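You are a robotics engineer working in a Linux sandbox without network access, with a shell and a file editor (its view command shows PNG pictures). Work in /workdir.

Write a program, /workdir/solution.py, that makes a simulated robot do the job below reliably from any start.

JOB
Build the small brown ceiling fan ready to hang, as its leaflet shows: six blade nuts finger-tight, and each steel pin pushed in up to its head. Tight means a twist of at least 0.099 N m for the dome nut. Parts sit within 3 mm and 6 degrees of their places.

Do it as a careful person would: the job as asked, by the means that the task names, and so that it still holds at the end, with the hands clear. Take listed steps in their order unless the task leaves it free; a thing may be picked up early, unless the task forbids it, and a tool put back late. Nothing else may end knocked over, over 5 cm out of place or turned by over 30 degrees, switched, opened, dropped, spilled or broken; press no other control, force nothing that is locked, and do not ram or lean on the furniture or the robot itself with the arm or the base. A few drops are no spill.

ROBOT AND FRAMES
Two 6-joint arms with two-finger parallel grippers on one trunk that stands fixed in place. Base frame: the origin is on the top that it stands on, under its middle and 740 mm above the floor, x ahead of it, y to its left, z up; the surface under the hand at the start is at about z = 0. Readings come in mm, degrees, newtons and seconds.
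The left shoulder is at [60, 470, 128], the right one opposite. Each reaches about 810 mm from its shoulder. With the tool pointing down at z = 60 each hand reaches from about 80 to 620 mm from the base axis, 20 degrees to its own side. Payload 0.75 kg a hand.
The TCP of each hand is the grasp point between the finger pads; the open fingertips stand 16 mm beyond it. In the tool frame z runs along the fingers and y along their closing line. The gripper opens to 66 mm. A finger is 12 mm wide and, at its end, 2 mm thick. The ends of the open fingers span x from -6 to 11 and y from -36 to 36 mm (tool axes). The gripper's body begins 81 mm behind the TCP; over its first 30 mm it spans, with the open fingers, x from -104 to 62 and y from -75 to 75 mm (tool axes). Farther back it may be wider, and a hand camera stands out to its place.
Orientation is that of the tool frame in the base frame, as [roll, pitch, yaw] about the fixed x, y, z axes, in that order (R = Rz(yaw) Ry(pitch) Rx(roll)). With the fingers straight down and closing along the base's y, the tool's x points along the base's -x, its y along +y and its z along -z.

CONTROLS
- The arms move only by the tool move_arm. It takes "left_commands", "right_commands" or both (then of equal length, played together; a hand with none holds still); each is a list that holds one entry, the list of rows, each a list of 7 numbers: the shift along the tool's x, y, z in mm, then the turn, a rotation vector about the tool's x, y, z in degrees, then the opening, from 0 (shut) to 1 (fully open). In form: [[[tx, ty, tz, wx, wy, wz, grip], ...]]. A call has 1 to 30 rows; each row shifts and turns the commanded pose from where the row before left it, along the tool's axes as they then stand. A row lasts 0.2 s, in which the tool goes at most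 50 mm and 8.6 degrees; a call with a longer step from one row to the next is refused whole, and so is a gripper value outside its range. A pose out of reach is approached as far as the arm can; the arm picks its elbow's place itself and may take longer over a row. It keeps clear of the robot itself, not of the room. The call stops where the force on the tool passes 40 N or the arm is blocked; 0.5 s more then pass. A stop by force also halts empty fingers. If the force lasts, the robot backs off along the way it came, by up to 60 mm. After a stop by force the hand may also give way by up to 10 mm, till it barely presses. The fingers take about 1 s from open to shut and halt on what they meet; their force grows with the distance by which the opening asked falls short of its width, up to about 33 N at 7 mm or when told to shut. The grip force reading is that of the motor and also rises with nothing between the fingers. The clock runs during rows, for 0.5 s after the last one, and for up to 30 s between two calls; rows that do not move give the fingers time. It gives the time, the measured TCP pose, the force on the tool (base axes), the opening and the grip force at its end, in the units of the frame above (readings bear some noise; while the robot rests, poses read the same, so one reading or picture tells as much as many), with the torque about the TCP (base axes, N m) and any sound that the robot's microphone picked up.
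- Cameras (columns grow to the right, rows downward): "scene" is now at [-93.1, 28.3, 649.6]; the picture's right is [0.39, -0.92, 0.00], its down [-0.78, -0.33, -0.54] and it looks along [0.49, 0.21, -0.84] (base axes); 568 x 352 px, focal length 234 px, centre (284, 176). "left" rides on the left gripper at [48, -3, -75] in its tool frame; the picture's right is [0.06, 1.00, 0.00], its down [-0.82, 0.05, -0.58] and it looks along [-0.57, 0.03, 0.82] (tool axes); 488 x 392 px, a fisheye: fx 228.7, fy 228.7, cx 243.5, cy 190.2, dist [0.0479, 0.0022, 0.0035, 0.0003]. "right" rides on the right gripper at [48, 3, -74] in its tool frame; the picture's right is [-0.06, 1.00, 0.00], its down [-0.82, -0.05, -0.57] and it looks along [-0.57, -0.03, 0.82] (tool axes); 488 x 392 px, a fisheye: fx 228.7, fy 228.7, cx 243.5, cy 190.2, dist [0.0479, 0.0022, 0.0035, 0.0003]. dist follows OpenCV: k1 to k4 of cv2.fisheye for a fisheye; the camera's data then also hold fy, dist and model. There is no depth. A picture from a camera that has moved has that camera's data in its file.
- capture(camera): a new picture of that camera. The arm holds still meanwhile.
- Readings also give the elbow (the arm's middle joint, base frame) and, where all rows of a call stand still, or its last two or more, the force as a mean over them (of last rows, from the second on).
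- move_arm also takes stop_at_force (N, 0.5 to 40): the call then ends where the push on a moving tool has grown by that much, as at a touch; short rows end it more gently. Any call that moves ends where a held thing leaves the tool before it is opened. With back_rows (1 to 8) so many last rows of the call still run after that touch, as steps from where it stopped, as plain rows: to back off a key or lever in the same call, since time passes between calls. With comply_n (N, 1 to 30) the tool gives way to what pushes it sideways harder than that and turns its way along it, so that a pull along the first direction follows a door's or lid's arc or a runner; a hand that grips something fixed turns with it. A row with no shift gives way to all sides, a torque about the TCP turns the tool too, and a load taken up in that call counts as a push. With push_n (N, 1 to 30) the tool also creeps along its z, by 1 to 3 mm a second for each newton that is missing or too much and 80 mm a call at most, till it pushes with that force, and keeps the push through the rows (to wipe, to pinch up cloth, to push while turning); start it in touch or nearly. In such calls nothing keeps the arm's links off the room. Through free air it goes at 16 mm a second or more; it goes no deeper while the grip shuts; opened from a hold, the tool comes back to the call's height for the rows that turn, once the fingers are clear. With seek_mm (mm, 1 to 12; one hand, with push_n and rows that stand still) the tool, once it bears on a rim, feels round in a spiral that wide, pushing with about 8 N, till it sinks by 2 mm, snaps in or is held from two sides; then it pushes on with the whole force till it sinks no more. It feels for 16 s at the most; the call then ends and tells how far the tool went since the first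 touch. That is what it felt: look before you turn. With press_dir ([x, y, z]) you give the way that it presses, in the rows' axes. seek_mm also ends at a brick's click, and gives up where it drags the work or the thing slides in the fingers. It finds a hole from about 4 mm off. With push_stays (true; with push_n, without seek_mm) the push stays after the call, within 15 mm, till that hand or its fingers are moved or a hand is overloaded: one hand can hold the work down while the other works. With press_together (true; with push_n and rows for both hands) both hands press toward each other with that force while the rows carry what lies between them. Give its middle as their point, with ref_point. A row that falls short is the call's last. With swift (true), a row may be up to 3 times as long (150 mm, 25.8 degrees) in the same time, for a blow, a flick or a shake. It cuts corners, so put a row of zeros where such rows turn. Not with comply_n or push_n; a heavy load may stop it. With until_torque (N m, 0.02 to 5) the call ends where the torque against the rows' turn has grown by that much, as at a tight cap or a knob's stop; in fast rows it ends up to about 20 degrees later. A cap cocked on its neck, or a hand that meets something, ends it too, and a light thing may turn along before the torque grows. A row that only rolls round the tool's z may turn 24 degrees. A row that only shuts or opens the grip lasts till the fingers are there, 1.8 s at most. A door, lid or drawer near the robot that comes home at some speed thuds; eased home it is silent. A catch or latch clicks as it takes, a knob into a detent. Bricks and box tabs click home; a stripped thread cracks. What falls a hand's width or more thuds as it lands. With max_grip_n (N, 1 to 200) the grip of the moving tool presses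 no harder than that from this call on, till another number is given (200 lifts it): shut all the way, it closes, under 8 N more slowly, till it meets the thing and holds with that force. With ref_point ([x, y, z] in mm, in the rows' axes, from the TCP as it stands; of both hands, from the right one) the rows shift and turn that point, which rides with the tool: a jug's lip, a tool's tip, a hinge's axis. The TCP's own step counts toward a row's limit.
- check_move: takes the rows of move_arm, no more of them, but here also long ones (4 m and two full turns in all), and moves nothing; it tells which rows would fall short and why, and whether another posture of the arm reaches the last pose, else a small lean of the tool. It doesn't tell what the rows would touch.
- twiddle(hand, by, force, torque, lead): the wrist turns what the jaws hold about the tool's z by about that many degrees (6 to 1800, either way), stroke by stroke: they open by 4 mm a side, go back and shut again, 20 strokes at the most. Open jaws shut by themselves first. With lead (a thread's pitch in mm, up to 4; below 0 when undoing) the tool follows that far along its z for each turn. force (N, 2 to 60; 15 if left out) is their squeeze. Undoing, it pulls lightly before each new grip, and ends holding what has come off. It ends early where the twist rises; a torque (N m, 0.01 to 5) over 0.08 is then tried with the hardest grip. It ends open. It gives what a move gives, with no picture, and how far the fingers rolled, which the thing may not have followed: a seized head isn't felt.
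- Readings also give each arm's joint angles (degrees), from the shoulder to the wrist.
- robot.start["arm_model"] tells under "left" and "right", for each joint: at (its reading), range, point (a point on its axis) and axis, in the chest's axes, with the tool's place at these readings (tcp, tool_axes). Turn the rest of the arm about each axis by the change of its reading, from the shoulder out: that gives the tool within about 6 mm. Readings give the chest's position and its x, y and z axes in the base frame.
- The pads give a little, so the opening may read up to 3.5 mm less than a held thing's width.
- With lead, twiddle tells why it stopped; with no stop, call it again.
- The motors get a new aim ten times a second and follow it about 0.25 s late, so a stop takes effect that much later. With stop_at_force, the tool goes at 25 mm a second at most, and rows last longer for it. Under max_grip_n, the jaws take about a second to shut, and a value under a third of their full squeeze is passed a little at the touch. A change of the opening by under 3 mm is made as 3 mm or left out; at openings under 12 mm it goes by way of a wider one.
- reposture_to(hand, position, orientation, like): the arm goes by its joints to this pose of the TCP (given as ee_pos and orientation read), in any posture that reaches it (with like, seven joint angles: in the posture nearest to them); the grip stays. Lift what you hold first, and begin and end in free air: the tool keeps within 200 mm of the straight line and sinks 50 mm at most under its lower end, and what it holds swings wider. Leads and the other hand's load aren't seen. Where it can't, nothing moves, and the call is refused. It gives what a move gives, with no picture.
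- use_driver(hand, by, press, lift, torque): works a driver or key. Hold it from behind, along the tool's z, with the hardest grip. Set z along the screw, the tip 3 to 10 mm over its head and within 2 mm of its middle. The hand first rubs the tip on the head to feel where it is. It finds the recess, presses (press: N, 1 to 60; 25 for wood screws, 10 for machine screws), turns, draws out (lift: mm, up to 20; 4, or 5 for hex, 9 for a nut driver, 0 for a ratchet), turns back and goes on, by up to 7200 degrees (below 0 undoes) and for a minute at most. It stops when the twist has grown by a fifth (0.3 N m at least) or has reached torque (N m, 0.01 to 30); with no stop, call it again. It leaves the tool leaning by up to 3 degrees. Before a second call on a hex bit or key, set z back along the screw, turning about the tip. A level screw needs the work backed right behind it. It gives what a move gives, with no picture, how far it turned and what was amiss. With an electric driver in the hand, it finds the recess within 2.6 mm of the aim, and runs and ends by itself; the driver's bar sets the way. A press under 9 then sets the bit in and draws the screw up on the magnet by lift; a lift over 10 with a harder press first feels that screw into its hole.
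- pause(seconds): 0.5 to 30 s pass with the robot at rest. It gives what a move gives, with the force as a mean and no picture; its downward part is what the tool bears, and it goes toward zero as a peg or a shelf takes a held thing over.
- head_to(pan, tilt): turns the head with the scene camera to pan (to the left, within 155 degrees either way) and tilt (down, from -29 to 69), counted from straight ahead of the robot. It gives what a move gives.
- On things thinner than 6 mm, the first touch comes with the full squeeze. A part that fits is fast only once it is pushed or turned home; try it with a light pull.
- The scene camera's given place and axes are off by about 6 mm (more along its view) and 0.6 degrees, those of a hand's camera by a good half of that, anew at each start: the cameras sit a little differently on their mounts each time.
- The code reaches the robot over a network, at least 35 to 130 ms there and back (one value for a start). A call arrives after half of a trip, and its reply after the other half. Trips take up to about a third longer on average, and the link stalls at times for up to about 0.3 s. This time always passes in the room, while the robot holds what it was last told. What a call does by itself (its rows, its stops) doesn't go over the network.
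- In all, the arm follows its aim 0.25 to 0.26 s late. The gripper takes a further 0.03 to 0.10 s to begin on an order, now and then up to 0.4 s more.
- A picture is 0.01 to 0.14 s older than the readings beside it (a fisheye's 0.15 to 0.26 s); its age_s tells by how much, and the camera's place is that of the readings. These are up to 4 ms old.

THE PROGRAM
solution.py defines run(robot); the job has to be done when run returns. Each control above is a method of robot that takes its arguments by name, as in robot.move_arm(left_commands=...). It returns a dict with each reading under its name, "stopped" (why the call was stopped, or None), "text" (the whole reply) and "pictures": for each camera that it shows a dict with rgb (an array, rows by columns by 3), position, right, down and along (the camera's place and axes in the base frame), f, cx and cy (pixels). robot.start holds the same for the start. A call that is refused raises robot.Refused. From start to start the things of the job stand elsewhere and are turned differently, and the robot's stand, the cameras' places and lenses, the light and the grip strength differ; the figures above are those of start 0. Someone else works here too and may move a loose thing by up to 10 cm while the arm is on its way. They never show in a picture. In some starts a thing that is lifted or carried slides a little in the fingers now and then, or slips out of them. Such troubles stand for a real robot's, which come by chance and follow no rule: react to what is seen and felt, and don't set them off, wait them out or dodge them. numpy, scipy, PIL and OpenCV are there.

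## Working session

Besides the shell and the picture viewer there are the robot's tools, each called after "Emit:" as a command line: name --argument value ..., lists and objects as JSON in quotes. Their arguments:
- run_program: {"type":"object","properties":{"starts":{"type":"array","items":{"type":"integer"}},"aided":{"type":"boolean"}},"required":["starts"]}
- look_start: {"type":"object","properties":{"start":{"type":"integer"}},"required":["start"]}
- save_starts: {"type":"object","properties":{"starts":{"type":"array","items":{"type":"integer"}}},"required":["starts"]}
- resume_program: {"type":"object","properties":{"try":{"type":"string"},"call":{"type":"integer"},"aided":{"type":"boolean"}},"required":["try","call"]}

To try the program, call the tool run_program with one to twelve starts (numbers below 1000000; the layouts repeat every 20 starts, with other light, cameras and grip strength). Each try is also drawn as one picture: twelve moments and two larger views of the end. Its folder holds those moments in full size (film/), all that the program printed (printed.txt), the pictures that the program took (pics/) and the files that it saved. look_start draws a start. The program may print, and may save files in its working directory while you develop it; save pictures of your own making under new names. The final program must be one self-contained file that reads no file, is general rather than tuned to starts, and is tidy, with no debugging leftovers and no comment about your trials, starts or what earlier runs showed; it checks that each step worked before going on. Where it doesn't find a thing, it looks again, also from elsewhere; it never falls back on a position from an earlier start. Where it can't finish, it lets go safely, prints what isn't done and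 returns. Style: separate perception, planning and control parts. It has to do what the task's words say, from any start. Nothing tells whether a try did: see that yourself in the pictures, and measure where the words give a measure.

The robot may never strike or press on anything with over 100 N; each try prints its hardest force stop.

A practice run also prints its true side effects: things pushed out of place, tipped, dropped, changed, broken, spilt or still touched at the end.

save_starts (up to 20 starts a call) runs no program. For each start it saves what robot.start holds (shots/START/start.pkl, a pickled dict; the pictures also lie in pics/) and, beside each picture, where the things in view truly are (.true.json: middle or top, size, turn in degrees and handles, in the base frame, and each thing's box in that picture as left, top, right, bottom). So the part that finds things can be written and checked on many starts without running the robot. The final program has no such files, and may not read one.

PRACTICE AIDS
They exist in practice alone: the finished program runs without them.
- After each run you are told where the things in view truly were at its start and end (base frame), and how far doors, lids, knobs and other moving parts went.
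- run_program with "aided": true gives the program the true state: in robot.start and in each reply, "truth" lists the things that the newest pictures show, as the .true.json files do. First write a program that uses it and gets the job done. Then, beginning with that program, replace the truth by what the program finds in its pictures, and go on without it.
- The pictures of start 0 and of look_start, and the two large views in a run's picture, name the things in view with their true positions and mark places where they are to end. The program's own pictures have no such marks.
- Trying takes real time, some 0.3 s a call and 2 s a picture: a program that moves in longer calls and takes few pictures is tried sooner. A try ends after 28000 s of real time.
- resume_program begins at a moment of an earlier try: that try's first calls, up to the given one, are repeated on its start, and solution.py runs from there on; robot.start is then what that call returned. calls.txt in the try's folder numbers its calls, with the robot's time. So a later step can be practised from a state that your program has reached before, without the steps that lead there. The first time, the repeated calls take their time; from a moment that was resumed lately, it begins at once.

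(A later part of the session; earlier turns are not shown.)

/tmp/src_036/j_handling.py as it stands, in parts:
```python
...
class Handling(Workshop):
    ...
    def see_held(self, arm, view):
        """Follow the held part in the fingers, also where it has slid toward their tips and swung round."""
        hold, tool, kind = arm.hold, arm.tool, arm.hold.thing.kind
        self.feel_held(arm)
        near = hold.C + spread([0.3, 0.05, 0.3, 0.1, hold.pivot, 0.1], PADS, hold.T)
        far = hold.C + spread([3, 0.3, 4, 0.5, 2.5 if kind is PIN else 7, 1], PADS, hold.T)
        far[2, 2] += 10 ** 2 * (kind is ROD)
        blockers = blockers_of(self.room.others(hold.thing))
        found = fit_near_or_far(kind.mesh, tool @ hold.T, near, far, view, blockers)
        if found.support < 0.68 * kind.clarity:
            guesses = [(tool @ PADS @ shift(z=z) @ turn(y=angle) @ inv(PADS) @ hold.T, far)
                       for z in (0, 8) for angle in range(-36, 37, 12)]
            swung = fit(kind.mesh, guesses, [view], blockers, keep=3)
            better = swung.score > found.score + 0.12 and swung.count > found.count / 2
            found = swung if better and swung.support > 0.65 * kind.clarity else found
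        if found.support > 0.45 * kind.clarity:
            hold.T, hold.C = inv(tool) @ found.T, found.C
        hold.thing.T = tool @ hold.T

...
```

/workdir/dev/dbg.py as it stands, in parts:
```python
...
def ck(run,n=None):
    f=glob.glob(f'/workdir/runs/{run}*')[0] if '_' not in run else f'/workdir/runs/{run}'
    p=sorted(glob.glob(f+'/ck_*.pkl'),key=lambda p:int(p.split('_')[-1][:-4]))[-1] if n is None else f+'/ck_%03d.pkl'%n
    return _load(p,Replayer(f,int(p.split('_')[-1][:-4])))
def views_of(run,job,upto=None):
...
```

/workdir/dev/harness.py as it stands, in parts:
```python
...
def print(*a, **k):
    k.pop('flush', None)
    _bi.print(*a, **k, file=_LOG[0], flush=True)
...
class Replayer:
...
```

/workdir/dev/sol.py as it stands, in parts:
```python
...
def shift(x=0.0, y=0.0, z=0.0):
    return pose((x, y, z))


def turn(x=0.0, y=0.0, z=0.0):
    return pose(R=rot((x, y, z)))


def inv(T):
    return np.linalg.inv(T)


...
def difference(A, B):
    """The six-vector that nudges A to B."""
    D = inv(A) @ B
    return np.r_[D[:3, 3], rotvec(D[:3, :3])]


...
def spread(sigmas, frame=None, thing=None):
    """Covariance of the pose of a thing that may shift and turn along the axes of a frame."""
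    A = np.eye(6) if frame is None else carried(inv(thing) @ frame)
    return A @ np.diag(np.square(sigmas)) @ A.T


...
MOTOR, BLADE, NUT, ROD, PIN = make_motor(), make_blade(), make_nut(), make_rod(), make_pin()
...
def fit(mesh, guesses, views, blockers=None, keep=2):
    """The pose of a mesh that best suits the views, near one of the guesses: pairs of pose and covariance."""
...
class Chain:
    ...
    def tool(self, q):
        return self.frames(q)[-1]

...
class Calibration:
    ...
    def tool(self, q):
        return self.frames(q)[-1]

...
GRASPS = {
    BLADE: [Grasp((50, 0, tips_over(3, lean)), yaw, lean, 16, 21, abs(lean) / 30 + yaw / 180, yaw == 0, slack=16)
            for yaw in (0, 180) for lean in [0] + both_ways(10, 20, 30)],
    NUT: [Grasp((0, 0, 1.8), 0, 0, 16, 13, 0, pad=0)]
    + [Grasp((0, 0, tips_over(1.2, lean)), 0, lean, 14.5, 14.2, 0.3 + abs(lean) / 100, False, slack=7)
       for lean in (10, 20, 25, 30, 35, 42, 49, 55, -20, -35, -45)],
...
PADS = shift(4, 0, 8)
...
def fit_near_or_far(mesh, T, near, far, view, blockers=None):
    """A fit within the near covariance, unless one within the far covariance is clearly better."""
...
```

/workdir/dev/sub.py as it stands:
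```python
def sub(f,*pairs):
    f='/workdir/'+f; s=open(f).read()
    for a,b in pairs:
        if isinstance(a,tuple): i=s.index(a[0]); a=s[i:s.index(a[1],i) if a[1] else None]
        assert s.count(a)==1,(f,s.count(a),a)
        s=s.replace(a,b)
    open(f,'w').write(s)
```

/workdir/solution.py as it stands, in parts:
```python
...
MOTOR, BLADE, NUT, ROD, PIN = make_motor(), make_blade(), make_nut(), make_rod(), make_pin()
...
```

View /workdir/view/a.png

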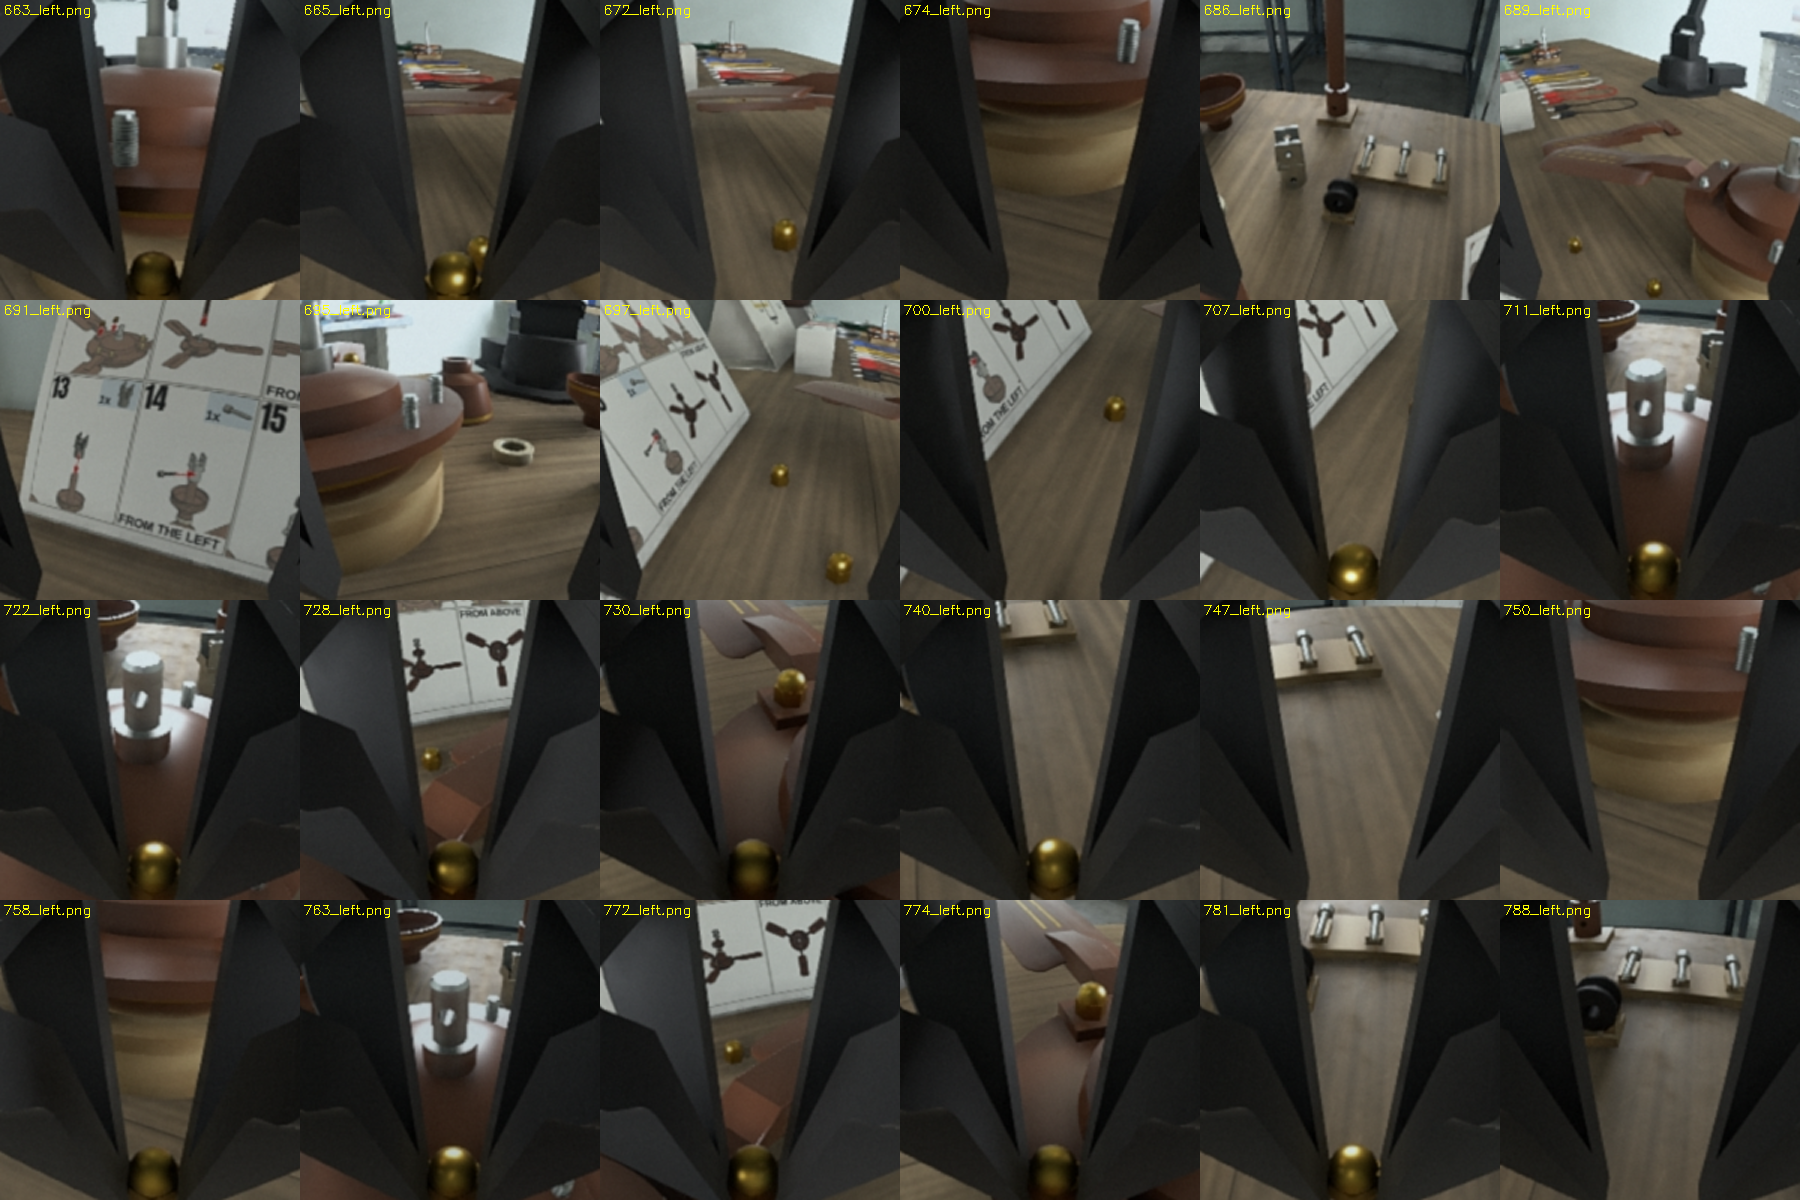

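```bash
cd /workdir; export OPENBLAS_NUM_THREADS=1; nproc; for r in runs/036_start* runs/035_start* runs/033_start* runs/032_start*; do f=$(ls -tr $r/pics/*.png | head -1); l=$(ls -t $r/pics/*.png | head -1); echo $r $(date -r $f +%H:%M) $(date -r $l +%H:%M) $(date -r $r/calls.txt +%H:%M) $(wc -l < $r/calls.txt) $(ls $r/pics/*.png | wc -l); done
cat > /tmp/chk.py <<'E'
exec(open('/workdir/dev/dbg.py').read())
run=sys.argv[1]; job=ck(run); R=Replayer('/workdir/runs/'+run)
g=[g for g in GRASPS[NUT] if g.mounts][0]
W={}; w=66
for n in R.log:
    if n!='start':
        w=R.log[n][2].get('left_gripper_width',w); W[n]=w
vs=[v for v in views_of(run,job,700) if R.log[v.n][1]['camera']=='left' and g.width-3.5<W[v.n]<g.width+1][:22]
low=acc=0
for v in vs:
    T=inv(g.T); C=spread([0.8,0.5,0.8,0.8,0.75,1],PADS,T)
    near=C+spread([0.3,0.05,0.3,0.1,0.3,0.1],PADS,T); far=C+spread([3,0.3,4,0.5,7,1],PADS,T)
    f=fit_near_or_far(NUT.mesh,v.tool@T,near,far,v)
    if f.support<0.68*NUT.clarity:
        low+=1
        s=fit(NUT.mesh,[(v.tool@PADS@shift(z=z)@turn(y=a)@inv(PADS)@T,far) for z in (0,8) for a in range(-36,37,12)],[v],None,keep=3)
        ok=s.score>f.score+0.12 and s.count>f.count/2 and s.support>0.65*NUT.clarity; acc+=ok
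        print(v.n,round(f.support,2),round(s.support,2),ok,difference(PADS,inv(v.tool)@s.T@g.T@PADS))
print(run,len(vs),'low',low,'accepted',acc)
E
(timeout 70 python /tmp/chk.py 035_start68 & timeout 70 python /tmp/chk.py 035_start70 & wait) 2>&1 | tail -40
```

```text
2
runs/036_start76 00:00 00:00 00:00 733 142
runs/036_start77 00:00 00:00 00:00 1339 235
runs/036_start78 00:00 00:00 00:00 1254 230
runs/036_start79 00:00 00:00 00:00 1669 268
runs/036_start80 00:00 00:00 00:00 1070 190
runs/036_start81 00:00 00:00 00:00 1168 222
runs/036_start82 00:00 00:00 00:00 1649 290
runs/036_start83 00:00 00:00 00:00 861 166
runs/035_start68 00:00 00:00 00:00 1319 245
runs/035_start69 00:00 00:00 00:00 1213 228
runs/035_start70 00:00 00:00 00:00 1147 213
runs/035_start71 00:00 00:00 00:00 1297 238
runs/035_start72 00:00 00:00 00:00 1335 242
runs/035_start73 00:00 00:00 00:00 1387 255
runs/035_start74 00:00 00:00 00:00 945 206
runs/035_start75 00:00 00:00 00:00 1444 313
runs/033_start52 00:00 00:00 00:00 1221 225
runs/033_start53 00:00 00:00 00:00 1127 209
runs/033_start54 00:00 00:00 00:00 1273 220
runs/033_start55 00:00 00:00 00:00 1272 229
runs/033_start56 00:00 00:00 00:00 1192 234
runs/033_start57 00:00 00:00 00:00 1500 319
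runs/033_start58 00:00 00:00 00:00 1375 249
runs/033_start59 00:00 00:00 00:00 1285 227
runs/032_start46 00:00 00:00 00:00 626 118
runs/032_start47 00:00 00:00 00:00 115 36
runs/032_start48 00:00 00:00 00:00 472 109
runs/032_start49 00:00 00:00 00:00 531 129
runs/032_start50 00:00 00:00 00:00 401 96
runs/032_start51 00:00 00:00 00:00 592 141
318 0.67 0.68 False [ 0.75  0.06 -2.02  0.05 -3.    0.51]
   #0 <module> s0.64 n58 c0.73  moved(tool axes) [ 0.69 -0.25  0.03 -0.3  -0.91  0.51]
   #0 <module>+far s0.72 n62 c0.72  moved(tool axes) [ 1.45 -0.18 -0.77 -0.17 -5.74 -0.27]
   #0 <module> s0.77 n60 c0.72  moved(tool axes) [-0.61 -0.01 -0.7   0.    0.52  0.16]
   #0 <module>+far s0.75 n57 c0.73  moved(tool axes) [-0.07 -0.   -1.54 -0.19  1.27  0.02]
   #0 <module> s0.71 n60 c0.69  moved(tool axes) [ 2.09 -0.09 -1.35 -0.04  1.15 -0.2 ]
   #0 <module> s0.71 n63 c0.70  moved(tool axes) [ 2.42 -0.16  1.77 -0.05 29.35  0.02]
353 0.64 0.71 False [ 1.65 -0.18 -0.51  0.02 -6.65 -0.29]
   #0 <module>+far s0.88 n57 c0.68  moved(tool axes) [ 2.41  0.03  0.4  -0.07 18.94  0.59]
   #0 <module> s0.68 n59 c0.70  moved(tool axes) [ 2.03 -0.18 -1.16 -0.26  1.54  0.64]
   #0 <module> s0.63 n53 c0.67  moved(tool axes) [-0.44 -0.08 -0.07  0.22  0.58 -0.19]
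   #0 <module>+far s0.68 n50 c0.71  moved(tool axes) [-0.23 -0.09 -0.26  0.1   7.8  -0.2 ]
   #0 <module>+far s0.84 n57 c0.63  moved(tool axes) [ 3.57 -0.08 -1.42 -0.13 20.29  0.7 ]
   #0 <module> s0.92 n62 c0.73  moved(tool axes) [ 0.09  0.13 -0.66  0.08  0.15  0.22]
   #0 <module> s0.75 n61 c0.52  moved(tool axes) [-4.54  0.09 10.03  0.29 12.76  0.36]
355 0.63 0.75 False [ -4.75   0.24   8.94   0.42 -23.23   0.12]
   #0 <module> s0.79 n62 c0.55  moved(tool axes) [ 0.18  0.13 -0.31 -0.19  0.69  0.03]
   #0 <module> s0.84 n57 c0.72  moved(tool axes) [ 0.22  0.06 -1.61  0.23 -1.21  0.17]
   #0 <module>+far s0.78 n59 c0.50  moved(tool axes) [ 0.79  0.21 -1.17 -0.5   1.43 -0.49]
   #0 <module> s0.70 n54 c0.48  moved(tool axes) [ 0.34  0.07 -1.57  0.1  -0.96 -0.09]
   #0 <module> s0.81 n59 c0.72  moved(tool axes) [ 0.15  0.15 -0.89 -0.21  0.36  0.13]
   #0 <module>+far s0.82 n58 c0.45  moved(tool axes) [ 1.21  0.02 -2.82  0.12 -5.56  0.7 ]
   #0 <module> s0.77 n60 c0.62  moved(tool axes) [ 0.12  0.12 -1.52 -0.92  0.05  0.84]
   #0 <module> s0.79 n55 c0.75  moved(tool axes) [ 0.06 -0.2  -1.05  0.11 -0.61  0.7 ]
   #0 <module>+far s0.79 n57 c0.62  moved(tool axes) [ 2.48 -0.24 -4.36  0.17  5.22  1.04]
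   #0 <module>+far s0.80 n59 c0.77  moved(tool axes) [ 2.09 -0.13 -4.57  0.27 -3.81  0.69]
   #0 <module> s0.67 n56 c0.64  moved(tool axes) [-0.44  0.05 -1.14  0.03 -0.03 -0.08]
   #0 <module> s0.58 n62 c0.33  moved(tool axes) [ 0.42  0.33  2.82  0.04  0.32 -1.4 ]
   #0 <module>+far s0.78 n52 c0.66  moved(tool axes) [ 1.13 -0.18 -4.44  0.39  5.16  1.3 ]
   #0 <module>+far s0.88 n58 c0.33  moved(tool axes) [ 3.22  0.45  3.77  0.6  22.48 -2.84]
   #0 <module> s0.83 n59 c0.73  moved(tool axes) [-0.74  0.38 -0.51  1.11 -0.75 -0.89]
   #0 <module> s0.71 n60 c0.70  moved(tool axes) [ 3.44 -0.04 -0.53 -0.34  1.65  0.24]
   #0 <module> s0.90 n55 c0.61  moved(tool axes) [-1.31  0.2   0.08  0.45  0.72 -1.37]
   #0 <module>+far s0.87 n59 c0.69  moved(tool axes) [ 5.17 -0.05 -1.78 -0.05 16.08 -0.18]
   #0 <module> s0.85 n56 c0.70  moved(tool axes) [-1.37  0.28  0.02  0.68 -0.25 -0.41]
   #0 <module> s0.92 n62 c0.73  moved(tool axes) [-0.16  0.05 -0.59 -0.14  0.27  0.21]
   #0 <module> s0.82 n56 c0.68  moved(tool axes) [-1.53 -0.11 -0.98 -0.12  0.18  0.46]
035_start68 20 low 2 accepted 0
   #0 <module> s0.87 n59 c0.58  moved(tool axes) [-0.31  0.18  0.1   0.67  0.1  -0.78]
035_start70 22 low 2 accepted 0
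```

```bash
cd /workdir; sed -n 460,600p src/k_job.py; grep -n "def plan_shove" -A32 src/*.py | cut -d- -f3- | head -60; grep -n "def shadow" -A12 src/k_job.py
```

```text
            found = fit(NUT.mesh, guesses, [view], blockers_of(self.room.others(nut)))
            if convincing(found, NUT) and found.contrast > 0.25:
                break
        else:
            raise Missing(self.seated.pop(joint))
        height = max(0.0, (found.T - seat)[2, 3])
        nut.T = moved(self.motor.T @ joint.seat, height * EZ)
        return pose((*found.T[:2, 3], seat[2, 3]), level(found.T)[:3, :3]), height

    def close_in(self, seat, tips, pad):
        """Bring the open fingers beside a nut's flats, with their tips that high over the seat."""
        arm = self.left
        yaw = heading(-arm.tool[:3, 0])
        yaw += wrap(heading(seat[:3, 0]) - yaw, NUT.period) if pad else 0
        tool = pose(apply(seat, tips * EZ), pointing(yaw)) @ shift(-pad, 0, -FINGERTIP)
        if pad:
            arm.line(moved(tool, 2.5 * EZ), 3)
        arm.settle(tool, FINGERTIP * EZ, EZ, 0.7, slack=0.3)
        arm.relax()

    def run_down(self, joint, seat, height):
        """Give a nut some long, light strokes. Tells whether it has met the blade."""
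        arm, nut = self.left, self.seated[joint]
        self.close_in(seat, max(height + 1.7, 4.9), 0)
        for stroke in range(3):
            if stroke:
                arm.roll(-STROKE / 2 - arm.q[5], NUT_OPENING - 4)
                self.friction.append(-arm.twist)
            pace = dict(rate=24, until_torque=0.08) if height > 3 else dict(rate=12, until_torque=0.04)
            stopped = arm.roll(STROKE / 2 - arm.q[5], 0, max_grip_n=LIGHT_GRIP, **pace)
            height = max(0.0, height - PITCH * (arm.q[5] + STROKE / 2) / 360)
            nut.T = moved(self.motor.T @ joint.seat, height * EZ)
            if stopped:
                return True
        return False

    def tighten(self, joint, seat):
        """Grip a nut hard and turn it in small steps. Tells whether it became tight."""
        arm, nut = self.left, self.seated[joint]
        self.close_in(seat, 2.8, 4)
        width, twists = arm.open_to(0, max_grip_n=200), [0.0, 0.0]
        for _ in range(18):
            arm.roll(2.5, rest=2)
            twists.append(arm.twist - np.median(self.friction))
            width = min(width, arm.width)
            if np.mean(twists[-3:]) > AIMED_TWIST or arm.width > width + 0.7:
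                break
        nut.T = pose((self.motor.T @ joint.seat)[:3, 3], level(arm.tool)[:3, :3])
        arm.relax()
        arm.open_to(NUT_OPENING)
        return np.convolve(twists, np.ones(3) / 3, "valid").max() > LEAST_TWIST

    def screw_on(self, joint):
        if joint not in self.seated:
            self.start_nut(joint)
        arm, met = self.left, self.seated[joint].firm
        for _ in range(12):
            seat, height = self.sight_nut(joint)
            if met and height < 3 and self.tighten(joint, seat):
                self.seated[joint].firm = True
                return arm.line(moved(arm.tool, APPROACH * EZ), 9)
            met = self.run_down(joint, seat, height)
        raise Trouble("the nut does not become tight")

    def check_blade(self, joint):
        """See that a blade lies level under its nuts."""
        blade, seat = self.seated[joint], self.motor.T @ joint.seat
        view = self.look_at(self.left, apply(seat, (60, 0, 0)), 220, ranked(heading(seat[:3, 0]) + 90, 15))
        seen = self.see_fan(view) @ joint.seat
        found = fit(BLADE.mesh, [(seen, joint.play)], [view], blockers_of(self.room.others(blade)))
        off = difference(seen, found.T)
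        if not convincing(found, BLADE) or np.linalg.norm(off[3:]) > 5:
            raise Trouble("the blade does not lie level")
        blade.T, blade.firm = nudged(self.motor.T @ joint.seat, off), True

    def fix_blade(self, joint, nuts):
        self.persist(self.clear_for, joint)
        self.persist(self.mount, joint)
        self.open_joints.remove(joint)
        blade = self.seated[joint]
        blade.T = blade.T @ shift(x=14) @ turn(y=9) @ shift(x=-14)
        for nut in nuts + nuts[:1]:
            self.persist(self.screw_on, nut)
            self.seat(joint, blade)
        self.persist(self.check_blade, joint)
        self.done += [joint, *nuts]

    def check_pins(self, first, second):
        """Work on one of the shackle's pins may ease the other out. See to them in turn till one needs nothing."""
        for joint in (first, second) * 2:
            if not self.mount(joint):
                return

    def build(self):
        self.persist(self.survey, tries=3)
        self.choose_berth()
        for joint, nuts in BLADE_JOINTS:
            self.fix_blade(joint, nuts)
        for joint in HANGER_JOINTS:
            self.persist(self.mount, joint)
            self.done.append(joint)
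        self.persist(self.check_pins, HANGER_JOINTS[-3], HANGER_JOINTS[-1], tries=3)

    def finish(self):
        """Leave the hands empty and clear of the work."""
        for step in (self.empty_hands, lambda: self.go_home(self.left)):
            try:
                self.persist(step, tries=2)
            except Trouble as trouble:
                print(f"could not clear the hands: {trouble}")


def run(robot):
    job = Assembly(robot)
    try:
        job.build()
    except Trouble as trouble:
        joints = [j for joint, nuts in BLADE_JOINTS for j in (joint, *nuts)] + HANGER_JOINTS
        print(f"Stopped, as {trouble}. Not done:", ", ".join(j.kind.name for j in joints if j not in job.done))
    job.finish()
src/g_grasps.py:151:def plan_shove(planner, thing, obstacles, length):
    """How the shut fingertips can push a part that far into the open: the tool's first pose and its way, or None."""
    skin, itself, tools, ways = apply(thing.T, thing.kind.skin), Obstacles(lumps_of([thing])), [], []
    height = max(skin[:, 2].min(), 0) + 0.2 * np.ptp(skin[:, 2])
    for lean, yaw in itertools.product((0, 14, 22, 27, 31, 36, 42, 48, 54), range(0, 360, 10)):
        tool = pose((*thing.middle[:2], tips_over(height, lean) + 1), pointing(yaw, lean)) @ shift(-4, 0, -FINGERTIP)
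        tools.append((min(planner.least_gap([tool], obstacles, 0), 15) - lean / 20, tool))
    for way in drum((1, 0), sides=24):
        gaps = [obstacles.gap(skin + s * way, np.zeros(len(skin)), 40, False) for s in np.linspace(0, length, 9)]
        if min(gaps) > min(gaps[0] - 1, 2) and lies_in(thing.middle + length * way, LAYING_AREA):
            ways.append((gaps[-1], way))
    ways, tools = ([option for _, option in sorted(pairs, key=lambda pair: -pair[0])] for pairs in (ways, tools))
    for way, tool, behind in itertools.product(ways, tools[:40], (5, 8, 12)):
        tool = moved(tool, -way * (((thing.middle - skin) @ way).max() + behind))
        inward, onward = [tool, tool @ shift(z=-APPROACH)], [tool, moved(tool, (length + behind) * way)]
        if (all(planner.least_gap(path, obstacles, 0, floor=-2) >= -2 for path in (inward, onward))
                and planner.least_gap(inward, itself, 0) >= 0):
            return tool, (length + behind) * way
    return None


def pinching(bore, attitude, edge, width):
    """The tool's pose for a pinch of that width, with the far fingertip that short of a bore's line.

    The tool is tilted, so that the near finger covers the pin's head while the far one lets its point pass.
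    """
    R = pointing(*attitude)
    side = np.sign(R[1, 1])
    far = bore @ pose((0, -14, 0), R) @ shift(z=-edge)
    return far @ turn(x=side * PINCH_TILT) @ shift(-4.4, side * width / 2, -FINGERTIP)


def pinch_attitude(planner, bore, lean, obstacles):
52:    def shadow(self, joints, droops=(0, 10)):
53-        """The lumps that blades will fill, level or drooping, with some room round them."""
54-        poses = [self.motor.T @ joint.seat @ shift(2, y) @ turn(y=droop)
55-                 for joint in joints for y in (-3, 3) for droop in droops]
56-        return [(lump, T) for T in poses for lump in BLADE.lumps]
57-
58-    def outlook(self, kind, joints):
59-        """What may stand in the hand's way by the time a part is wanted: some blades, and the parts on the rod."""
60-        mast = [(lump, self.motor.T) for lump in MAST if kind not in (BLADE, NUT, ROD)]
61-        return mast + (self.shadow(joints, [0]) if kind is not BLADE else [])
62-
63-    def plan(self, arm, thing, ends):
64-        start = Place(thing.T, thing.kind.period)
```

```bash
cd /workdir; export OPENBLAS_NUM_THREADS=1; python - <<'E'
exec(open('dev/sub.py').read())
sub('src/j_handling.py',
 ('        if found.support < 0.68 * kind.clarity:\n','        if kind is BLADE and found.support < 0.68 * kind.clarity:\n'),
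 ('"""Follow the held part in the fingers, also where it has slid toward their tips and swung round."""',
  '"""Follow the held part in the fingers; a blade also where it has slid toward their tips and swung round."""'))
E
tools/build.sh; python tools/lint.py | tail -5; python -c "
import ast;ast.parse(open('solution.py').read())
ns={};exec(open('solution.py').read(),ns);print('ok',callable(ns['run']))"; grep -n "kind is BLADE and found.support" solution.py; grep -c harness solution.py; rm -rf /tmp/src_037; cp -r src /tmp/src_037; cp solution.py /tmp/solution_037.py; sed -n 60,140p dev/harness.py | cut -c1-170
```

```text
unused globals: ['blade_joint', 'nut_joint', 'run']
unused methods: []
unused attrs: []
unknown attrs: ['AXES', 'FRICTION', 'FRICTION_PER_NM', 'REACH', 'SAG', 'SAG_PER_NM', 'SCATTER', 'SIGMAS', 'WRIST_STIFFNESS']
long lines: []
ok True
2067:        if kind is BLADE and found.support < 0.68 * kind.clarity:
0
        if r.get('pictures'):
            import glob
            caps = [k for k in s.log if k != 'start' and s.log[k][2].get('pictures')]
            files = [f for f in sorted(glob.glob(s.f + '/pics/*.png'), key=lambda f: int(f.split('/')[-1].split('_')[0])) if '/000_' not in f]
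            f = files[len(files) - len(caps) + caps.index(n)]
            r['pictures'] = {c: {**p, 'rgb': cv2.imread(f)[..., ::-1].copy()} for c, p in r['pictures'].items()}
        return r
    def __getattr__(s, name):
        def call(**k):
            if s.n + 1 not in s.log or s.log[s.n + 1][0] != name: raise EOFError('replay diverges at %d: %s' % (s.n + 1, name))
            s.n += 1; r = s.reply(s.n); s.truth = r.get('truth', s.truth); s.t = r.get('t', s.t)
            return r
        return call
    def save(s): pass
def checkpoint(job, name):
    R = job.robot
    print('== %s  call %d  t %.0f  cpu %.0f  wall' % (name, R.n, R.t, _tm.process_time()), {k: round(v) for k, v in R.wall.items()}, flush=True)
    if R.live: _P(open('ck_%03d.pkl' % R.n, 'wb')).dump(job); R.save()
    _sheets(R)
_fit0, _SHOTS, _ROBOT, TRACE = fit, [], [None], [True]
def fit(mesh, guesses, views, blockers=None, keep=2):
    import sys
    r = _fit0(mesh, guesses, views, blockers, keep)
    who = sys._getframe(1).f_code.co_name
    if who == 'fit_near_or_far': who = sys._getframe(2).f_code.co_name + ('+far' if keep == 3 else '')
    if TRACE[0] and len(views) == 1 and hasattr(views[0], 'shot') and who not in ('detect', 'sight_landmark'):
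        v, n = views[0], _ROBOT[0].n if _ROBOT[0] else 0
        g = guesses[0][0]; tool = v.T @ inv(_MOUNT[0]); p = tool @ shift(0, 0, 12)
        d = difference(p, r.T @ inv(g) @ p)
        text = '%s s%.2f n%d c%.2f' % (who, r.support, r.count, r.contrast)
        print('   #%d %s  moved(tool axes) %s' % (n, text, d))
        if not _SHOTS or _SHOTS[-1][0] is not v.rgb: _SHOTS.append([v.rgb, n, [], []])
        o = Outline(v, mesh, r.T, np.zeros((0, 3, 3)) if blockers is None else blockers, 1500)
        _SHOTS[-1][2].append(v.project(apply(r.T, o.local))); _SHOTS[-1][3].append(text)
    return r
_MOUNT = [pose((48, -3, -75), Rotation.from_matrix(np.array([[0.06, 1, 0], [-0.82, 0.05, -0.58], [-0.57, 0.03, 0.82]]).T).as_matrix())]
def _sheets(R, out='.'):
    while _SHOTS:
        part = _SHOTS[:12]; del _SHOTS[:12]; M = np.zeros((520 * -(-len(part) // 4), 2000, 3), np.uint8)
        for k, (rgb, n, pts, texts) in enumerate(part):
            s = 1.9; A = np.array([[-s, 0, 250 + s * 243], [0, -s, 260 + s * 125]])
            im = cv2.warpAffine(rgb[..., ::-1].copy(), A, (500, 520), flags=cv2.INTER_CUBIC)
            for j, (P, t) in enumerate(zip(pts, texts)):
                col = [(0, 255, 0), (255, 255, 0), (255, 0, 255), (0, 0, 255)][j % 4]
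                for p in P @ A[:, :2].T + A[:, 2]: cv2.circle(im, tuple(p.round().astype(int)), 0, col, -1)
                cv2.putText(im, '#%d %s' % (n, t), (3, 14 + 15 * j), 0, .45, col)
            M[k // 4 * 520:k // 4 * 520 + 520, k % 4 * 500:k % 4 * 500 + 500] = im
        cv2.imwrite('%s/dbg_%03d.jpg' % (out, part[0][1]), M, [1, 92])
def truth(job, name=None, low=-99):
    T = job.robot.truth or []
    for t in T:
        if (name is None or name in t['name']) and (t['centre'][2] > low): print('     truth', t['name'], t['centre'], 'yaw', t['yaw'], 'tilt', t['tilt'])
def state(arm, text=''):
    r = arm.reply; s = arm.side
    print('   @%d %s tool %s width %.1f gripF %.1f F %s Tq %s bias %s' % (_ROBOT[0].n, text, arm.tool[:3, 3], arm.width, r[s + '_grip_force'], r[s + '_wrist_force'], r[s 
_settle0 = Arm.settle
def _settle(self, *a, **k):
    n = _ROBOT[0].n if _ROBOT[0] else 0; r = _settle0(self, *a, **k)
    if _ROBOT[0]: print('   settle %d calls -> %.2f' % (_ROBOT[0].n - n, r))
    return r
Arm.settle = _settle
_follow0, _FOL = Arm.follow, []
def _follow(self, path, rest=1, touching=False, **k):
    q0 = self.q.copy(); r = _follow0(self, path, rest, touching, **k)
    if self.robot.live:
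        h = self.hold; _FOL.append((self.side, _ROBOT[0].n, q0, np.array(path)[-1], self.q.copy(), self.aim.copy(), self.bias.copy(), touching, self.sure, h and h.thing.k
    return r
Arm.follow = _follow
RESUME, LIMIT = None, 900
_rock0 = Assembly.see_rocking
def _rock(self, view, bore, *a):
    r = _rock0(self, view, bore, *a); print('   rocking', difference(bore, r)); truth(self, 'shackle' if bore[2, 3] > 200 else 'rod', 60); return r
Assembly.see_rocking = _rock
def _upgrade(job):
    for t in job.room.things: t.confirmed = getattr(t, 'confirmed', False)
    for arm in (job.left, job.right):
        if not hasattr(arm, 'bias'): arm.carry(arm.hold); arm.sure = False
class Overtime(BaseException): pass
def _watchdog(seconds):
    import threading, ctypes, signal
    main = threading.get_ident()
```

Emit:
run_program --starts '[84,85,86,87,88]'

```text
start 84: the program ran to its end; ended at 2314 s after 1416 calls; force stops 0; side effects: none; picture: runs/037_start84/film.png
truly, at the start (base frame, mm): short fan blade middle [370.0, -5.0, 8.0], turned 0.0 degrees; short fan blade middle [380.0, -105.0, 8.0], turned -2.0 degrees; short fan blade middle [297.0, -243.0, 8.0], turned 7.0 degrees; down rod middle [385.0, 490.0, 105.0], turned -90.0 degrees; steel pin middle [440.0, 410.0, 15.0], turned -177.0 degrees; bell canopy middle [152.0, 213.0, 33.0], turned -69.0 degrees; trim ring middle [380.0, 264.0, 6.0], turned -88.0 degrees; cup canopy middle [229.0, 367.0, 27.0], turned -123.0 degrees; shackle middle [360.0, 401.0, 31.0], turned -91.0 degrees; steel pin middle [480.0, 410.0, 15.0], turned -3.0 degrees; rubber reel middle [430.0, 335.0, 23.0], turned 0.0 degrees; steel pin middle [520.0, 410.0, 15.0], turned -177.0 degrees; dome nut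 middle [500.0, 329.0, 8.0], turned -73.0 degrees; dome nut middle [450.0, 242.0, 8.0], turned -91.0 degrees; dome nut middle [443.0, 201.0, 8.0], turned -92.0 degrees; dome nut middle [408.0, 66.0, 8.0], turned -77.0 degrees
truly, at the end (base frame, mm): short fan blade middle [157.0, 152.0, 80.0], turned 179.0 degrees; short fan blade middle [422.0, -6.0, 80.0], turned -61.0 degrees; short fan blade middle [426.0, 303.0, 80.0], turned 59.0 degrees; down rod middle [335.0, 150.0, 205.0], turned -90.0 degrees; bell canopy middle [335.0, 150.0, 131.0], turned 173.0 degrees; trim ring middle [335.0, 149.0, 170.0], turned 168.0 degrees; cup canopy middle [335.0, 149.0, 203.0], turned 172.0 degrees; shackle middle [335.0, 150.0, 303.0], turned -91.0 degrees; steel pin middle [335.0, 150.0, 285.0], turned -179.0 degrees; rubber reel middle [335.0, 149.0, 321.0], turned 179.0 degrees; steel pin middle [335.0, 150.0, 320.0], turned 0.0 degrees; dome nut middle [266.0, 172.0, 86.0], turned 166.0 degrees; dome nut middle [266.0, 128.0, 86.0], turned 103.0 degrees; dome nut middle [350.0, 220.0, 86.0], turned -117.0 degrees; dome nut middle [388.0, 101.0, 86.0], turned -60.0 degrees; dome nut middle [388.0, 198.0, 86.0], turned -179.0 degrees
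trouble: the nut has slid in the fingers
trouble: the cup canopy has slid in the fingers
trouble: the cup canopy does not go in

start 85: the program ran to its end; ended at 2423 s after 1354 calls; force stops 0; side effects: none; picture: runs/037_start85/film.png
truly, at the start (base frame, mm): short fan blade middle [371.0, -7.0, 8.0], turned 1.0 degrees; short fan blade middle [363.0, -109.0, 8.0], turned 2.0 degrees; short fan blade middle [465.0, -213.0, 8.0], turned 1.0 degrees; down rod middle [385.0, 490.0, 105.0], turned -90.0 degrees; steel pin middle [440.0, 410.0, 15.0], turned -177.0 degrees; bell canopy middle [282.0, 322.0, 33.0], turned -109.0 degrees; trim ring middle [377.0, 342.0, 6.0], turned -85.0 degrees; cup canopy middle [276.0, 450.0, 27.0], turned -96.0 degrees; shackle middle [375.0, 399.0, 31.0], turned -109.0 degrees; steel pin middle [480.0, 410.0, 15.0], turned -3.0 degrees; rubber reel middle [430.0, 335.0, 23.0], turned 0.0 degrees; steel pin middle [520.0, 410.0, 15.0], turned -177.0 degrees; dome nut middle [459.0, 277.0, 8.0], turned -62.0 degrees; dome nut middle [449.0, 142.0, 8.0], turned -63.0 degrees; dome nut middle [497.0, 252.0, 8.0], turned -62.0 degrees; dome nut middle [500.0, 159.0, 8.0], turned -129.0 degrees
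truly, at the end (base frame, mm): short fan blade middle [156.0, 158.0, 80.0], turned 177.0 degrees; short fan blade middle [418.0, -7.0, 80.0], turned -62.0 degrees; short fan blade middle [430.0, 301.0, 80.0], turned 57.0 degrees; down rod middle [334.0, 150.0, 205.0], turned -91.0 degrees; bell canopy middle [334.0, 151.0, 131.0], turned -153.0 degrees; trim ring middle [334.0, 150.0, 170.0], turned -115.0 degrees; cup canopy middle [334.0, 150.0, 203.0], turned 175.0 degrees; shackle middle [334.0, 151.0, 303.0], turned -93.0 degrees; steel pin middle [334.0, 151.0, 285.0], turned -1.0 degrees; rubber reel middle [334.0, 150.0, 321.0], turned 177.0 degrees; steel pin middle [334.0, 151.0, 320.0], turned 177.0 degrees; dome nut middle [347.0, 80.0, 86.0], turned -12.0 degrees; dome nut middle [267.0, 175.0, 86.0], turned 167.0 degrees; dome nut middle [352.0, 221.0, 86.0], turned -120.0 degrees; dome nut middle [265.0, 131.0, 86.0], turned -75.0 degrees; dome nut middle [386.0, 101.0, 86.0], turned -8.0 degrees
trouble: the nut is not where it was
trouble: the nut is not where it was
trouble: the nut has slid in the fingers
trouble: the nut has slid in the fingers
trouble: the nut has slid in the fingers
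trouble: the nut has slid in the fingers

start 86: the program ran to its end; ended at 1619 s after 740 calls; force stops 0; side effects: none; picture: runs/037_start86/film.png
truly, at the start (base frame, mm): short fan blade middle [384.0, -7.0, 8.0], turned 3.0 degrees; short fan blade middle [370.0, -112.0, 8.0], turned 0.0 degrees; short fan blade middle [432.0, -257.0, 8.0], turned 15.0 degrees; down rod middle [385.0, 490.0, 105.0], turned -90.0 degrees; steel pin middle [440.0, 410.0, 15.0], turned -177.0 degrees; bell canopy middle [165.0, 216.0, 33.0], turned -61.0 degrees; trim ring middle [310.0, 246.0, 6.0], turned -80.0 degrees; cup canopy middle [253.0, 351.0, 27.0], turned -75.0 degrees; shackle middle [396.0, 430.0, 31.0], turned -97.0 degrees; steel pin middle [480.0, 410.0, 15.0], turned -3.0 degrees; rubber reel middle [430.0, 335.0, 23.0], turned 0.0 degrees; steel pin middle [520.0, 410.0, 15.0], turned -177.0 degrees; dome nut middle [480.0, 250.0, 8.0], turned -107.0 degrees; dome nut middle [430.0, 94.0, 8.0], turned -110.0 degrees; dome nut middle [396.0, 92.0, 8.0], turned -66.0 degrees; dome nut middle [498.0, 185.0, 8.0], turned -64.0 degrees
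truly, at the end (base frame, mm): short fan blade middle [156.0, 157.0, 80.0], turned 178.0 degrees; short fan blade middle [419.0, -6.0, 80.0], turned -62.0 degrees; short fan blade middle [428.0, 303.0, 80.0], turned 58.0 degrees; down rod middle [385.0, 490.0, 105.0], turned -90.0 degrees; steel pin middle [440.0, 410.0, 15.0], turned -177.0 degrees; bell canopy middle [168.0, 31.0, 33.0], turned -136.0 degrees; trim ring middle [310.0, 246.0, 6.0], turned -80.0 degrees; cup canopy middle [253.0, 351.0, 27.0], turned -75.0 degrees; shackle middle [396.0, 430.0, 31.0], turned -97.0 degrees; rubber reel middle [296.0, 451.0, 10.0], turned 89.0 degrees; dome nut middle [265.0, 131.0, 86.0], turned -14.0 degrees; dome nut middle [389.0, 198.0, 86.0], turned 68.0 degrees; dome nut middle [386.0, 102.0, 86.0], turned -62.0 degrees; dome nut middle [266.0, 175.0, 86.0], turned -14.0 degrees; dome nut middle [396.0, 92.0, 8.0], turned -66.0 degrees; dome nut middle [347.0, 80.0, 86.0], turned 169.0 degrees
trouble: the nut has slid in the fingers
trouble: no way to move the nut aside
trouble: no way to move the nut aside
trouble: no way to move the nut aside
trouble: no way to move the nut aside
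trouble: no way to move the nut aside
trouble: no way to move the nut aside
trouble: no way to move the nut aside
trouble: no way to move the nut aside
trouble: no way to move the nut aside
Stopped, as no way to move the nut aside. Not done: blade, nut, nut, rod, pin, bell canopy, trim ring, cup canopy, shackle, pin, reel, pin

start 87: the program ran to its end; ended at 2688 s after 1427 calls; force stops 0; side effects: none; picture: runs/037_start87/film.png
truly, at the start (base frame, mm): short fan blade middle [314.0, 3.0, 8.0], turned 0.0 degrees; short fan blade middle [378.0, -105.0, 8.0], turned -5.0 degrees; short fan blade middle [304.0, -234.0, 8.0], turned -1.0 degrees; down rod middle [385.0, 490.0, 105.0], turned -90.0 degrees; steel pin middle [440.0, 410.0, 15.0], turned -177.0 degrees; bell canopy middle [217.0, 335.0, 33.0], turned -90.0 degrees; trim ring middle [423.0, 251.0, 6.0], turned -116.0 degrees; cup canopy middle [233.0, 468.0, 27.0], turned -98.0 degrees; shackle middle [372.0, 410.0, 31.0], turned -94.0 degrees; steel pin middle [480.0, 410.0, 15.0], turned -3.0 degrees; rubber reel middle [430.0, 335.0, 23.0], turned 0.0 degrees; steel pin middle [520.0, 410.0, 15.0], turned -177.0 degrees; dome nut middle [451.0, 197.0, 8.0], turned -117.0 degrees; dome nut middle [449.0, 141.0, 8.0], turned -56.0 degrees; dome nut middle [500.0, 217.0, 8.0], turned -75.0 degrees; dome nut middle [454.0, 78.0, 8.0], turned -59.0 degrees
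truly, at the end (base frame, mm): short fan blade middle [158.0, 143.0, 80.0], turned -177.0 degrees; short fan blade middle [434.0, 4.0, 80.0], turned -57.0 degrees; short fan blade middle [415.0, 313.0, 80.0], turned 63.0 degrees; down rod middle [336.0, 153.0, 205.0], turned -87.0 degrees; bell canopy middle [336.0, 152.0, 131.0], turned -152.0 degrees; trim ring middle [64.0, 281.0, 6.0], turned -146.0 degrees; cup canopy middle [233.0, 468.0, 27.0], turned -98.0 degrees; shackle middle [372.0, 410.0, 31.0], turned -94.0 degrees; steel pin middle [480.0, 410.0, 15.0], turned -3.0 degrees; rubber reel middle [458.0, 473.0, 10.0], turned 75.0 degrees; steel pin middle [520.0, 410.0, 15.0], turned -177.0 degrees; dome nut middle [266.0, 171.0, 86.0], turned -69.0 degrees; dome nut middle [393.0, 108.0, 86.0], turned 61.0 degrees; dome nut middle [386.0, 205.0, 86.0], turned 180.0 degrees; dome nut middle [269.0, 126.0, 86.0], turned -72.0 degrees; dome nut middle [356.0, 84.0, 86.0], turned -132.0 degrees
trouble: the nut has slid in the fingers
trouble: the nut has slid in the fingers
trouble: the left hand is held back
trouble: the nut has slid in the fingers
trouble: the left arm was stopped: out of reach
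trouble: the trim ring is not where it was
trouble: no trim ring is to be found
trouble: no trim ring is to be found
trouble: no trim ring is to be found
trouble: no trim ring is to be found
trouble: no trim ring is to be found
trouble: no trim ring is to be found
trouble: no trim ring is to be found
trouble: no trim ring is to be found
Stopped, as no trim ring is to be found. Not done: trim ring, cup canopy, shackle, pin, reel, pin

start 88: the program ran to its end; ended at 2223 s after 1281 calls; force stops 0; side effects: none; picture: runs/037_start88/film.png
truly, at the start (base frame, mm): short fan blade middle [245.0, -1.0, 8.0], turned 3.0 degrees; short fan blade middle [367.0, -111.0, 8.0], turned -1.0 degrees; short fan blade middle [325.0, -243.0, 8.0], turned -18.0 degrees; down rod middle [385.0, 490.0, 105.0], turned -90.0 degrees; steel pin middle [440.0, 410.0, 15.0], turned -177.0 degrees; bell canopy middle [208.0, 316.0, 33.0], turned -87.0 degrees; trim ring middle [321.0, 277.0, 6.0], turned -68.0 degrees; cup canopy middle [253.0, 448.0, 27.0], turned -91.0 degrees; shackle middle [370.0, 405.0, 31.0], turned -110.0 degrees; steel pin middle [480.0, 410.0, 15.0], turned -3.0 degrees; rubber reel middle [430.0, 335.0, 23.0], turned 0.0 degrees; steel pin middle [520.0, 410.0, 15.0], turned -177.0 degrees; dome nut middle [460.0, 261.0, 8.0], turned -115.0 degrees; dome nut middle [444.0, 162.0, 8.0], turned -83.0 degrees; dome nut middle [425.0, 211.0, 8.0], turned -68.0 degrees; dome nut middle [419.0, 82.0, 8.0], turned -55.0 degrees
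truly, at the end (base frame, mm): short fan blade middle [156.0, 161.0, 80.0], turned 176.0 degrees; short fan blade middle [414.0, -9.0, 80.0], turned -64.0 degrees; short fan blade middle [431.0, 299.0, 80.0], turned 56.0 degrees; down rod middle [334.0, 150.0, 205.0], turned -93.0 degrees; bell canopy middle [334.0, 150.0, 131.0], turned -28.0 degrees; trim ring middle [333.0, 150.0, 170.0], turned -86.0 degrees; cup canopy middle [334.0, 150.0, 203.0], turned -95.0 degrees; shackle middle [334.0, 151.0, 303.0], turned -94.0 degrees; steel pin middle [334.0, 151.0, 285.0], turned 176.0 degrees; rubber reel middle [334.0, 150.0, 321.0], turned -4.0 degrees; steel pin middle [334.0, 151.0, 320.0], turned -3.0 degrees; dome nut middle [385.0, 99.0, 86.0], turned -62.0 degrees; dome nut middle [352.0, 220.0, 86.0], turned -176.0 degrees; dome nut middle [389.0, 196.0, 86.0], turned -62.0 degrees; dome nut middle [345.0, 79.0, 86.0], turned 104.0 degrees; dome nut middle [266.0, 176.0, 86.0], turned 159.0 degrees
trouble: the nut is not where it was
trouble: the nut has slid in the fingers
trouble: the blade has slid in the fingers
trouble: the nut is not where it was
```

```bash
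cd /workdir; cat runs/037_start86/printed.txt | head -5; ls runs/037_start86/pics/*.png | tail -12; ls runs/037_start87/pics/*.png | tail -70 | xargs -n1 basename | tr '\n' ' '; grep -n "def find_lost" -B2 -A50 src/i_survey.py; grep -n "def search" -A30 src/*.py | cut -d- -f3- | head -60; grep -n "AREA" src/*.py
```

```text
trouble: the nut has slid in the fingers
trouble: no way to move the nut aside
trouble: no way to move the nut aside
trouble: no way to move the nut aside
trouble: no way to move the nut aside
runs/037_start86/pics/709_left.png
runs/037_start86/pics/715_left.png
runs/037_start86/pics/717_left.png
runs/037_start86/pics/720_left.png
runs/037_start86/pics/730_left.png
runs/037_start86/pics/742_left.png
runs/037_start86/pics/747_left.png
runs/037_start86/pics/770_left.png
runs/037_start86/pics/772_left.png
runs/037_start86/pics/774_left.png
runs/037_start86/pics/776_left.png
runs/037_start86/pics/778_left.png
548_left.png 559_left.png 564_left.png 585_left.png 591_left.png 595_left.png 602_left.png 604_left.png 613_left.png 618_left.png 623_left.png 625_left.png 628_left.png 639_left.png 648_left.png 654_left.png 672_left.png 689_left.png 692_left.png 700_left.png 705_left.png 712_left.png 716_left.png 724_left.png 728_left.png 735_left.png 741_right.png 743_right.png 745_right.png 747_right.png 749_right.png 751_right.png 753_right.png 760_right.png 762_right.png 769_right.png 772_left.png 780_left.png 784_left.png 789_left.png 791_left.png 795_left.png 799_left.png 805_left.png 809_left.png 817_left.png 819_left.png 825_left.png 829_left.png 835_left.png 837_left.png 840_left.png 851_left.png 862_left.png 868_left.png 874_left.png 884_left.png 909_left.png 917_left.png 921_left.png 928_left.png 930_left.png 937_left.png 942_left.png 949_left.png 951_left.png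 954_left.png 962_left.png 971_left.png 976_left.png src/c_vision.py:233:def search(mesh, T, C, views, blockers, keep):
    """The best few poses on a grid over all that the covariance C allows, with the grid's step in pixels."""
    found = outlines(views, mesh, T, blockers, 160)
    if not found:
        return [], 0
    slopes = [o.slopes(T) for o in found]
    values, vectors = np.linalg.eigh(C)
    root = vectors * np.sqrt(np.maximum(values, 0))
    across = np.vstack([np.einsum("ni,nij->nj", o.normals, J) for o, (_, J) in zip(found, slopes)]) @ root
    powers, axes = np.linalg.eigh(2 * across.T @ across / len(across))
    pixels = np.sqrt(np.maximum(powers, 1e-9))
    if pixels.max() < 1.2:
        return [(0.0, T)], 1
    for reach in (1, 2, 3, 4, 6, 8, 12):
        counts = np.rint(2.4 * pixels / (reach + 1.2) - 0.2)
        if np.prod(2 * counts + 1) * len(across) < 2.5e6:
            break
    ranges = [np.arange(-n, n + 1) * (reach + 1.2) / p for n, p in zip(counts, pixels)]
    grid = np.stack(np.meshgrid(*ranges), -1).reshape(-1, 6)
    grid = grid[(grid ** 2).sum(1) < 8]
    steps = grid @ (root @ axes).T
    scores = -0.01 * (grid ** 2).sum(1)
    for o, (uv, J) in zip(found, slopes):
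        places = np.float32(uv) + (np.float32(steps) @ np.float32(J.reshape(-1, 6).T)).reshape(len(steps), -1, 2)
        bins = np.rint(np.arctan2(o.normals[:, 1], o.normals[:, 0]) * 8 / np.pi).astype(int) % 8
        edges = o.view.edges_within(reach)[bins, o.view.pixels(places)] / np.float32(127)
        scores += (edges + 0.4 * o.contrast(places, reach + 1.5)).sum(1) / len(across)
    best = []
    while len(best) < keep and scores.max() > (0.7 * best[0][0] if best else -9):
        k = scores.argmax()
        best.append((scores[k], nudged(T, steps[k])))

src/i_survey.py:159:    def search(self, kind, near=None):
        """Look for a part that is missing: first round the place where it was, then all over the table."""
        room, views, phantoms, unseen = self.room, [], [], UNSEEN
        spots = [self.motor.T[:3, 3] + (x, y, 0) for x, y, *_ in OVER_THE_TABLE + ((0, -430),)]
        if near is not None:
            spots = [near * (1, 1, 0)] * 2 + sorted(spots, key=lambda spot: np.linalg.norm(spot - near))
            unseen = unseen + [(Lump(drum((120, 0), (120, 2 * kind.radius + 15)), 100), pose(spots[0]))]
        for spot in spots:
            fresh = self.glance(spot, 270, 15, unseen)
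            views += fresh
            if fresh and len(views) > 1:
                area, fixtures = around(spot, 120 + kind.radius), room.fixtures + room.boards
                for guess in detect(kind, views[-3:], room.things + phantoms, 2, area, fixtures, True):
                    found = self.confirm(kind, guess.T, fresh)
                    if found:
                        return self.admit(kind, found, near is not None)
                    phantoms.append(Thing(kind, guess.T))
        return []

    def confirm(self, kind, T, views):
        """Make sure of a part, and of the way it lies, from close by."""
        room, middle = self.room, apply(T, kind.middle)
        unseen = [(Lump(drum((kind.radius, 0), (kind.radius, middle[2] + kind.radius)), 100), shift(*middle[:2]))]
        for _ in range(3):
            views = views + self.glance(middle, 130 + 1.5 * kind.radius, 20, unseen)
        found = detect(kind, views, room.things, 1, around(middle, 15 + 1.3 * kind.radius), room.fixtures, True)
        return [f for f in found if f.count > 80 and f.support > 0.6 * kind.clarity]

src/e_scene.py:7:TABLE_AREA = (90.0, 620.0, -420.0, 540.0)
src/e_scene.py:45:    return (max(point[0] - reach, TABLE_AREA[0]), min(point[0] + reach, TABLE_AREA[1]),
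src/e_scene.py:46:            max(point[1] - reach, TABLE_AREA[2]), min(point[1] + reach, TABLE_AREA[3]))
src/e_scene.py:139:def detect(kind, views, known, count, area=TABLE_AREA, fixtures=(), fallen=False):
src/e_scene.py:191:    for y in np.arange(TABLE_AREA[2], 440, 30):
src/g_grasps.py:7:APPROACH, LAYING_AREA = 45.0, (90, 560, -160, 515)
src/g_grasps.py:160:        if min(gaps) > min(gaps[0] - 1, 2) and lies_in(thing.middle + length * way, LAYING_AREA):
src/g_grasps.py:202:def free_spots(kind, rest, lumps, near, area=LAYING_AREA, cell=5.0):
```

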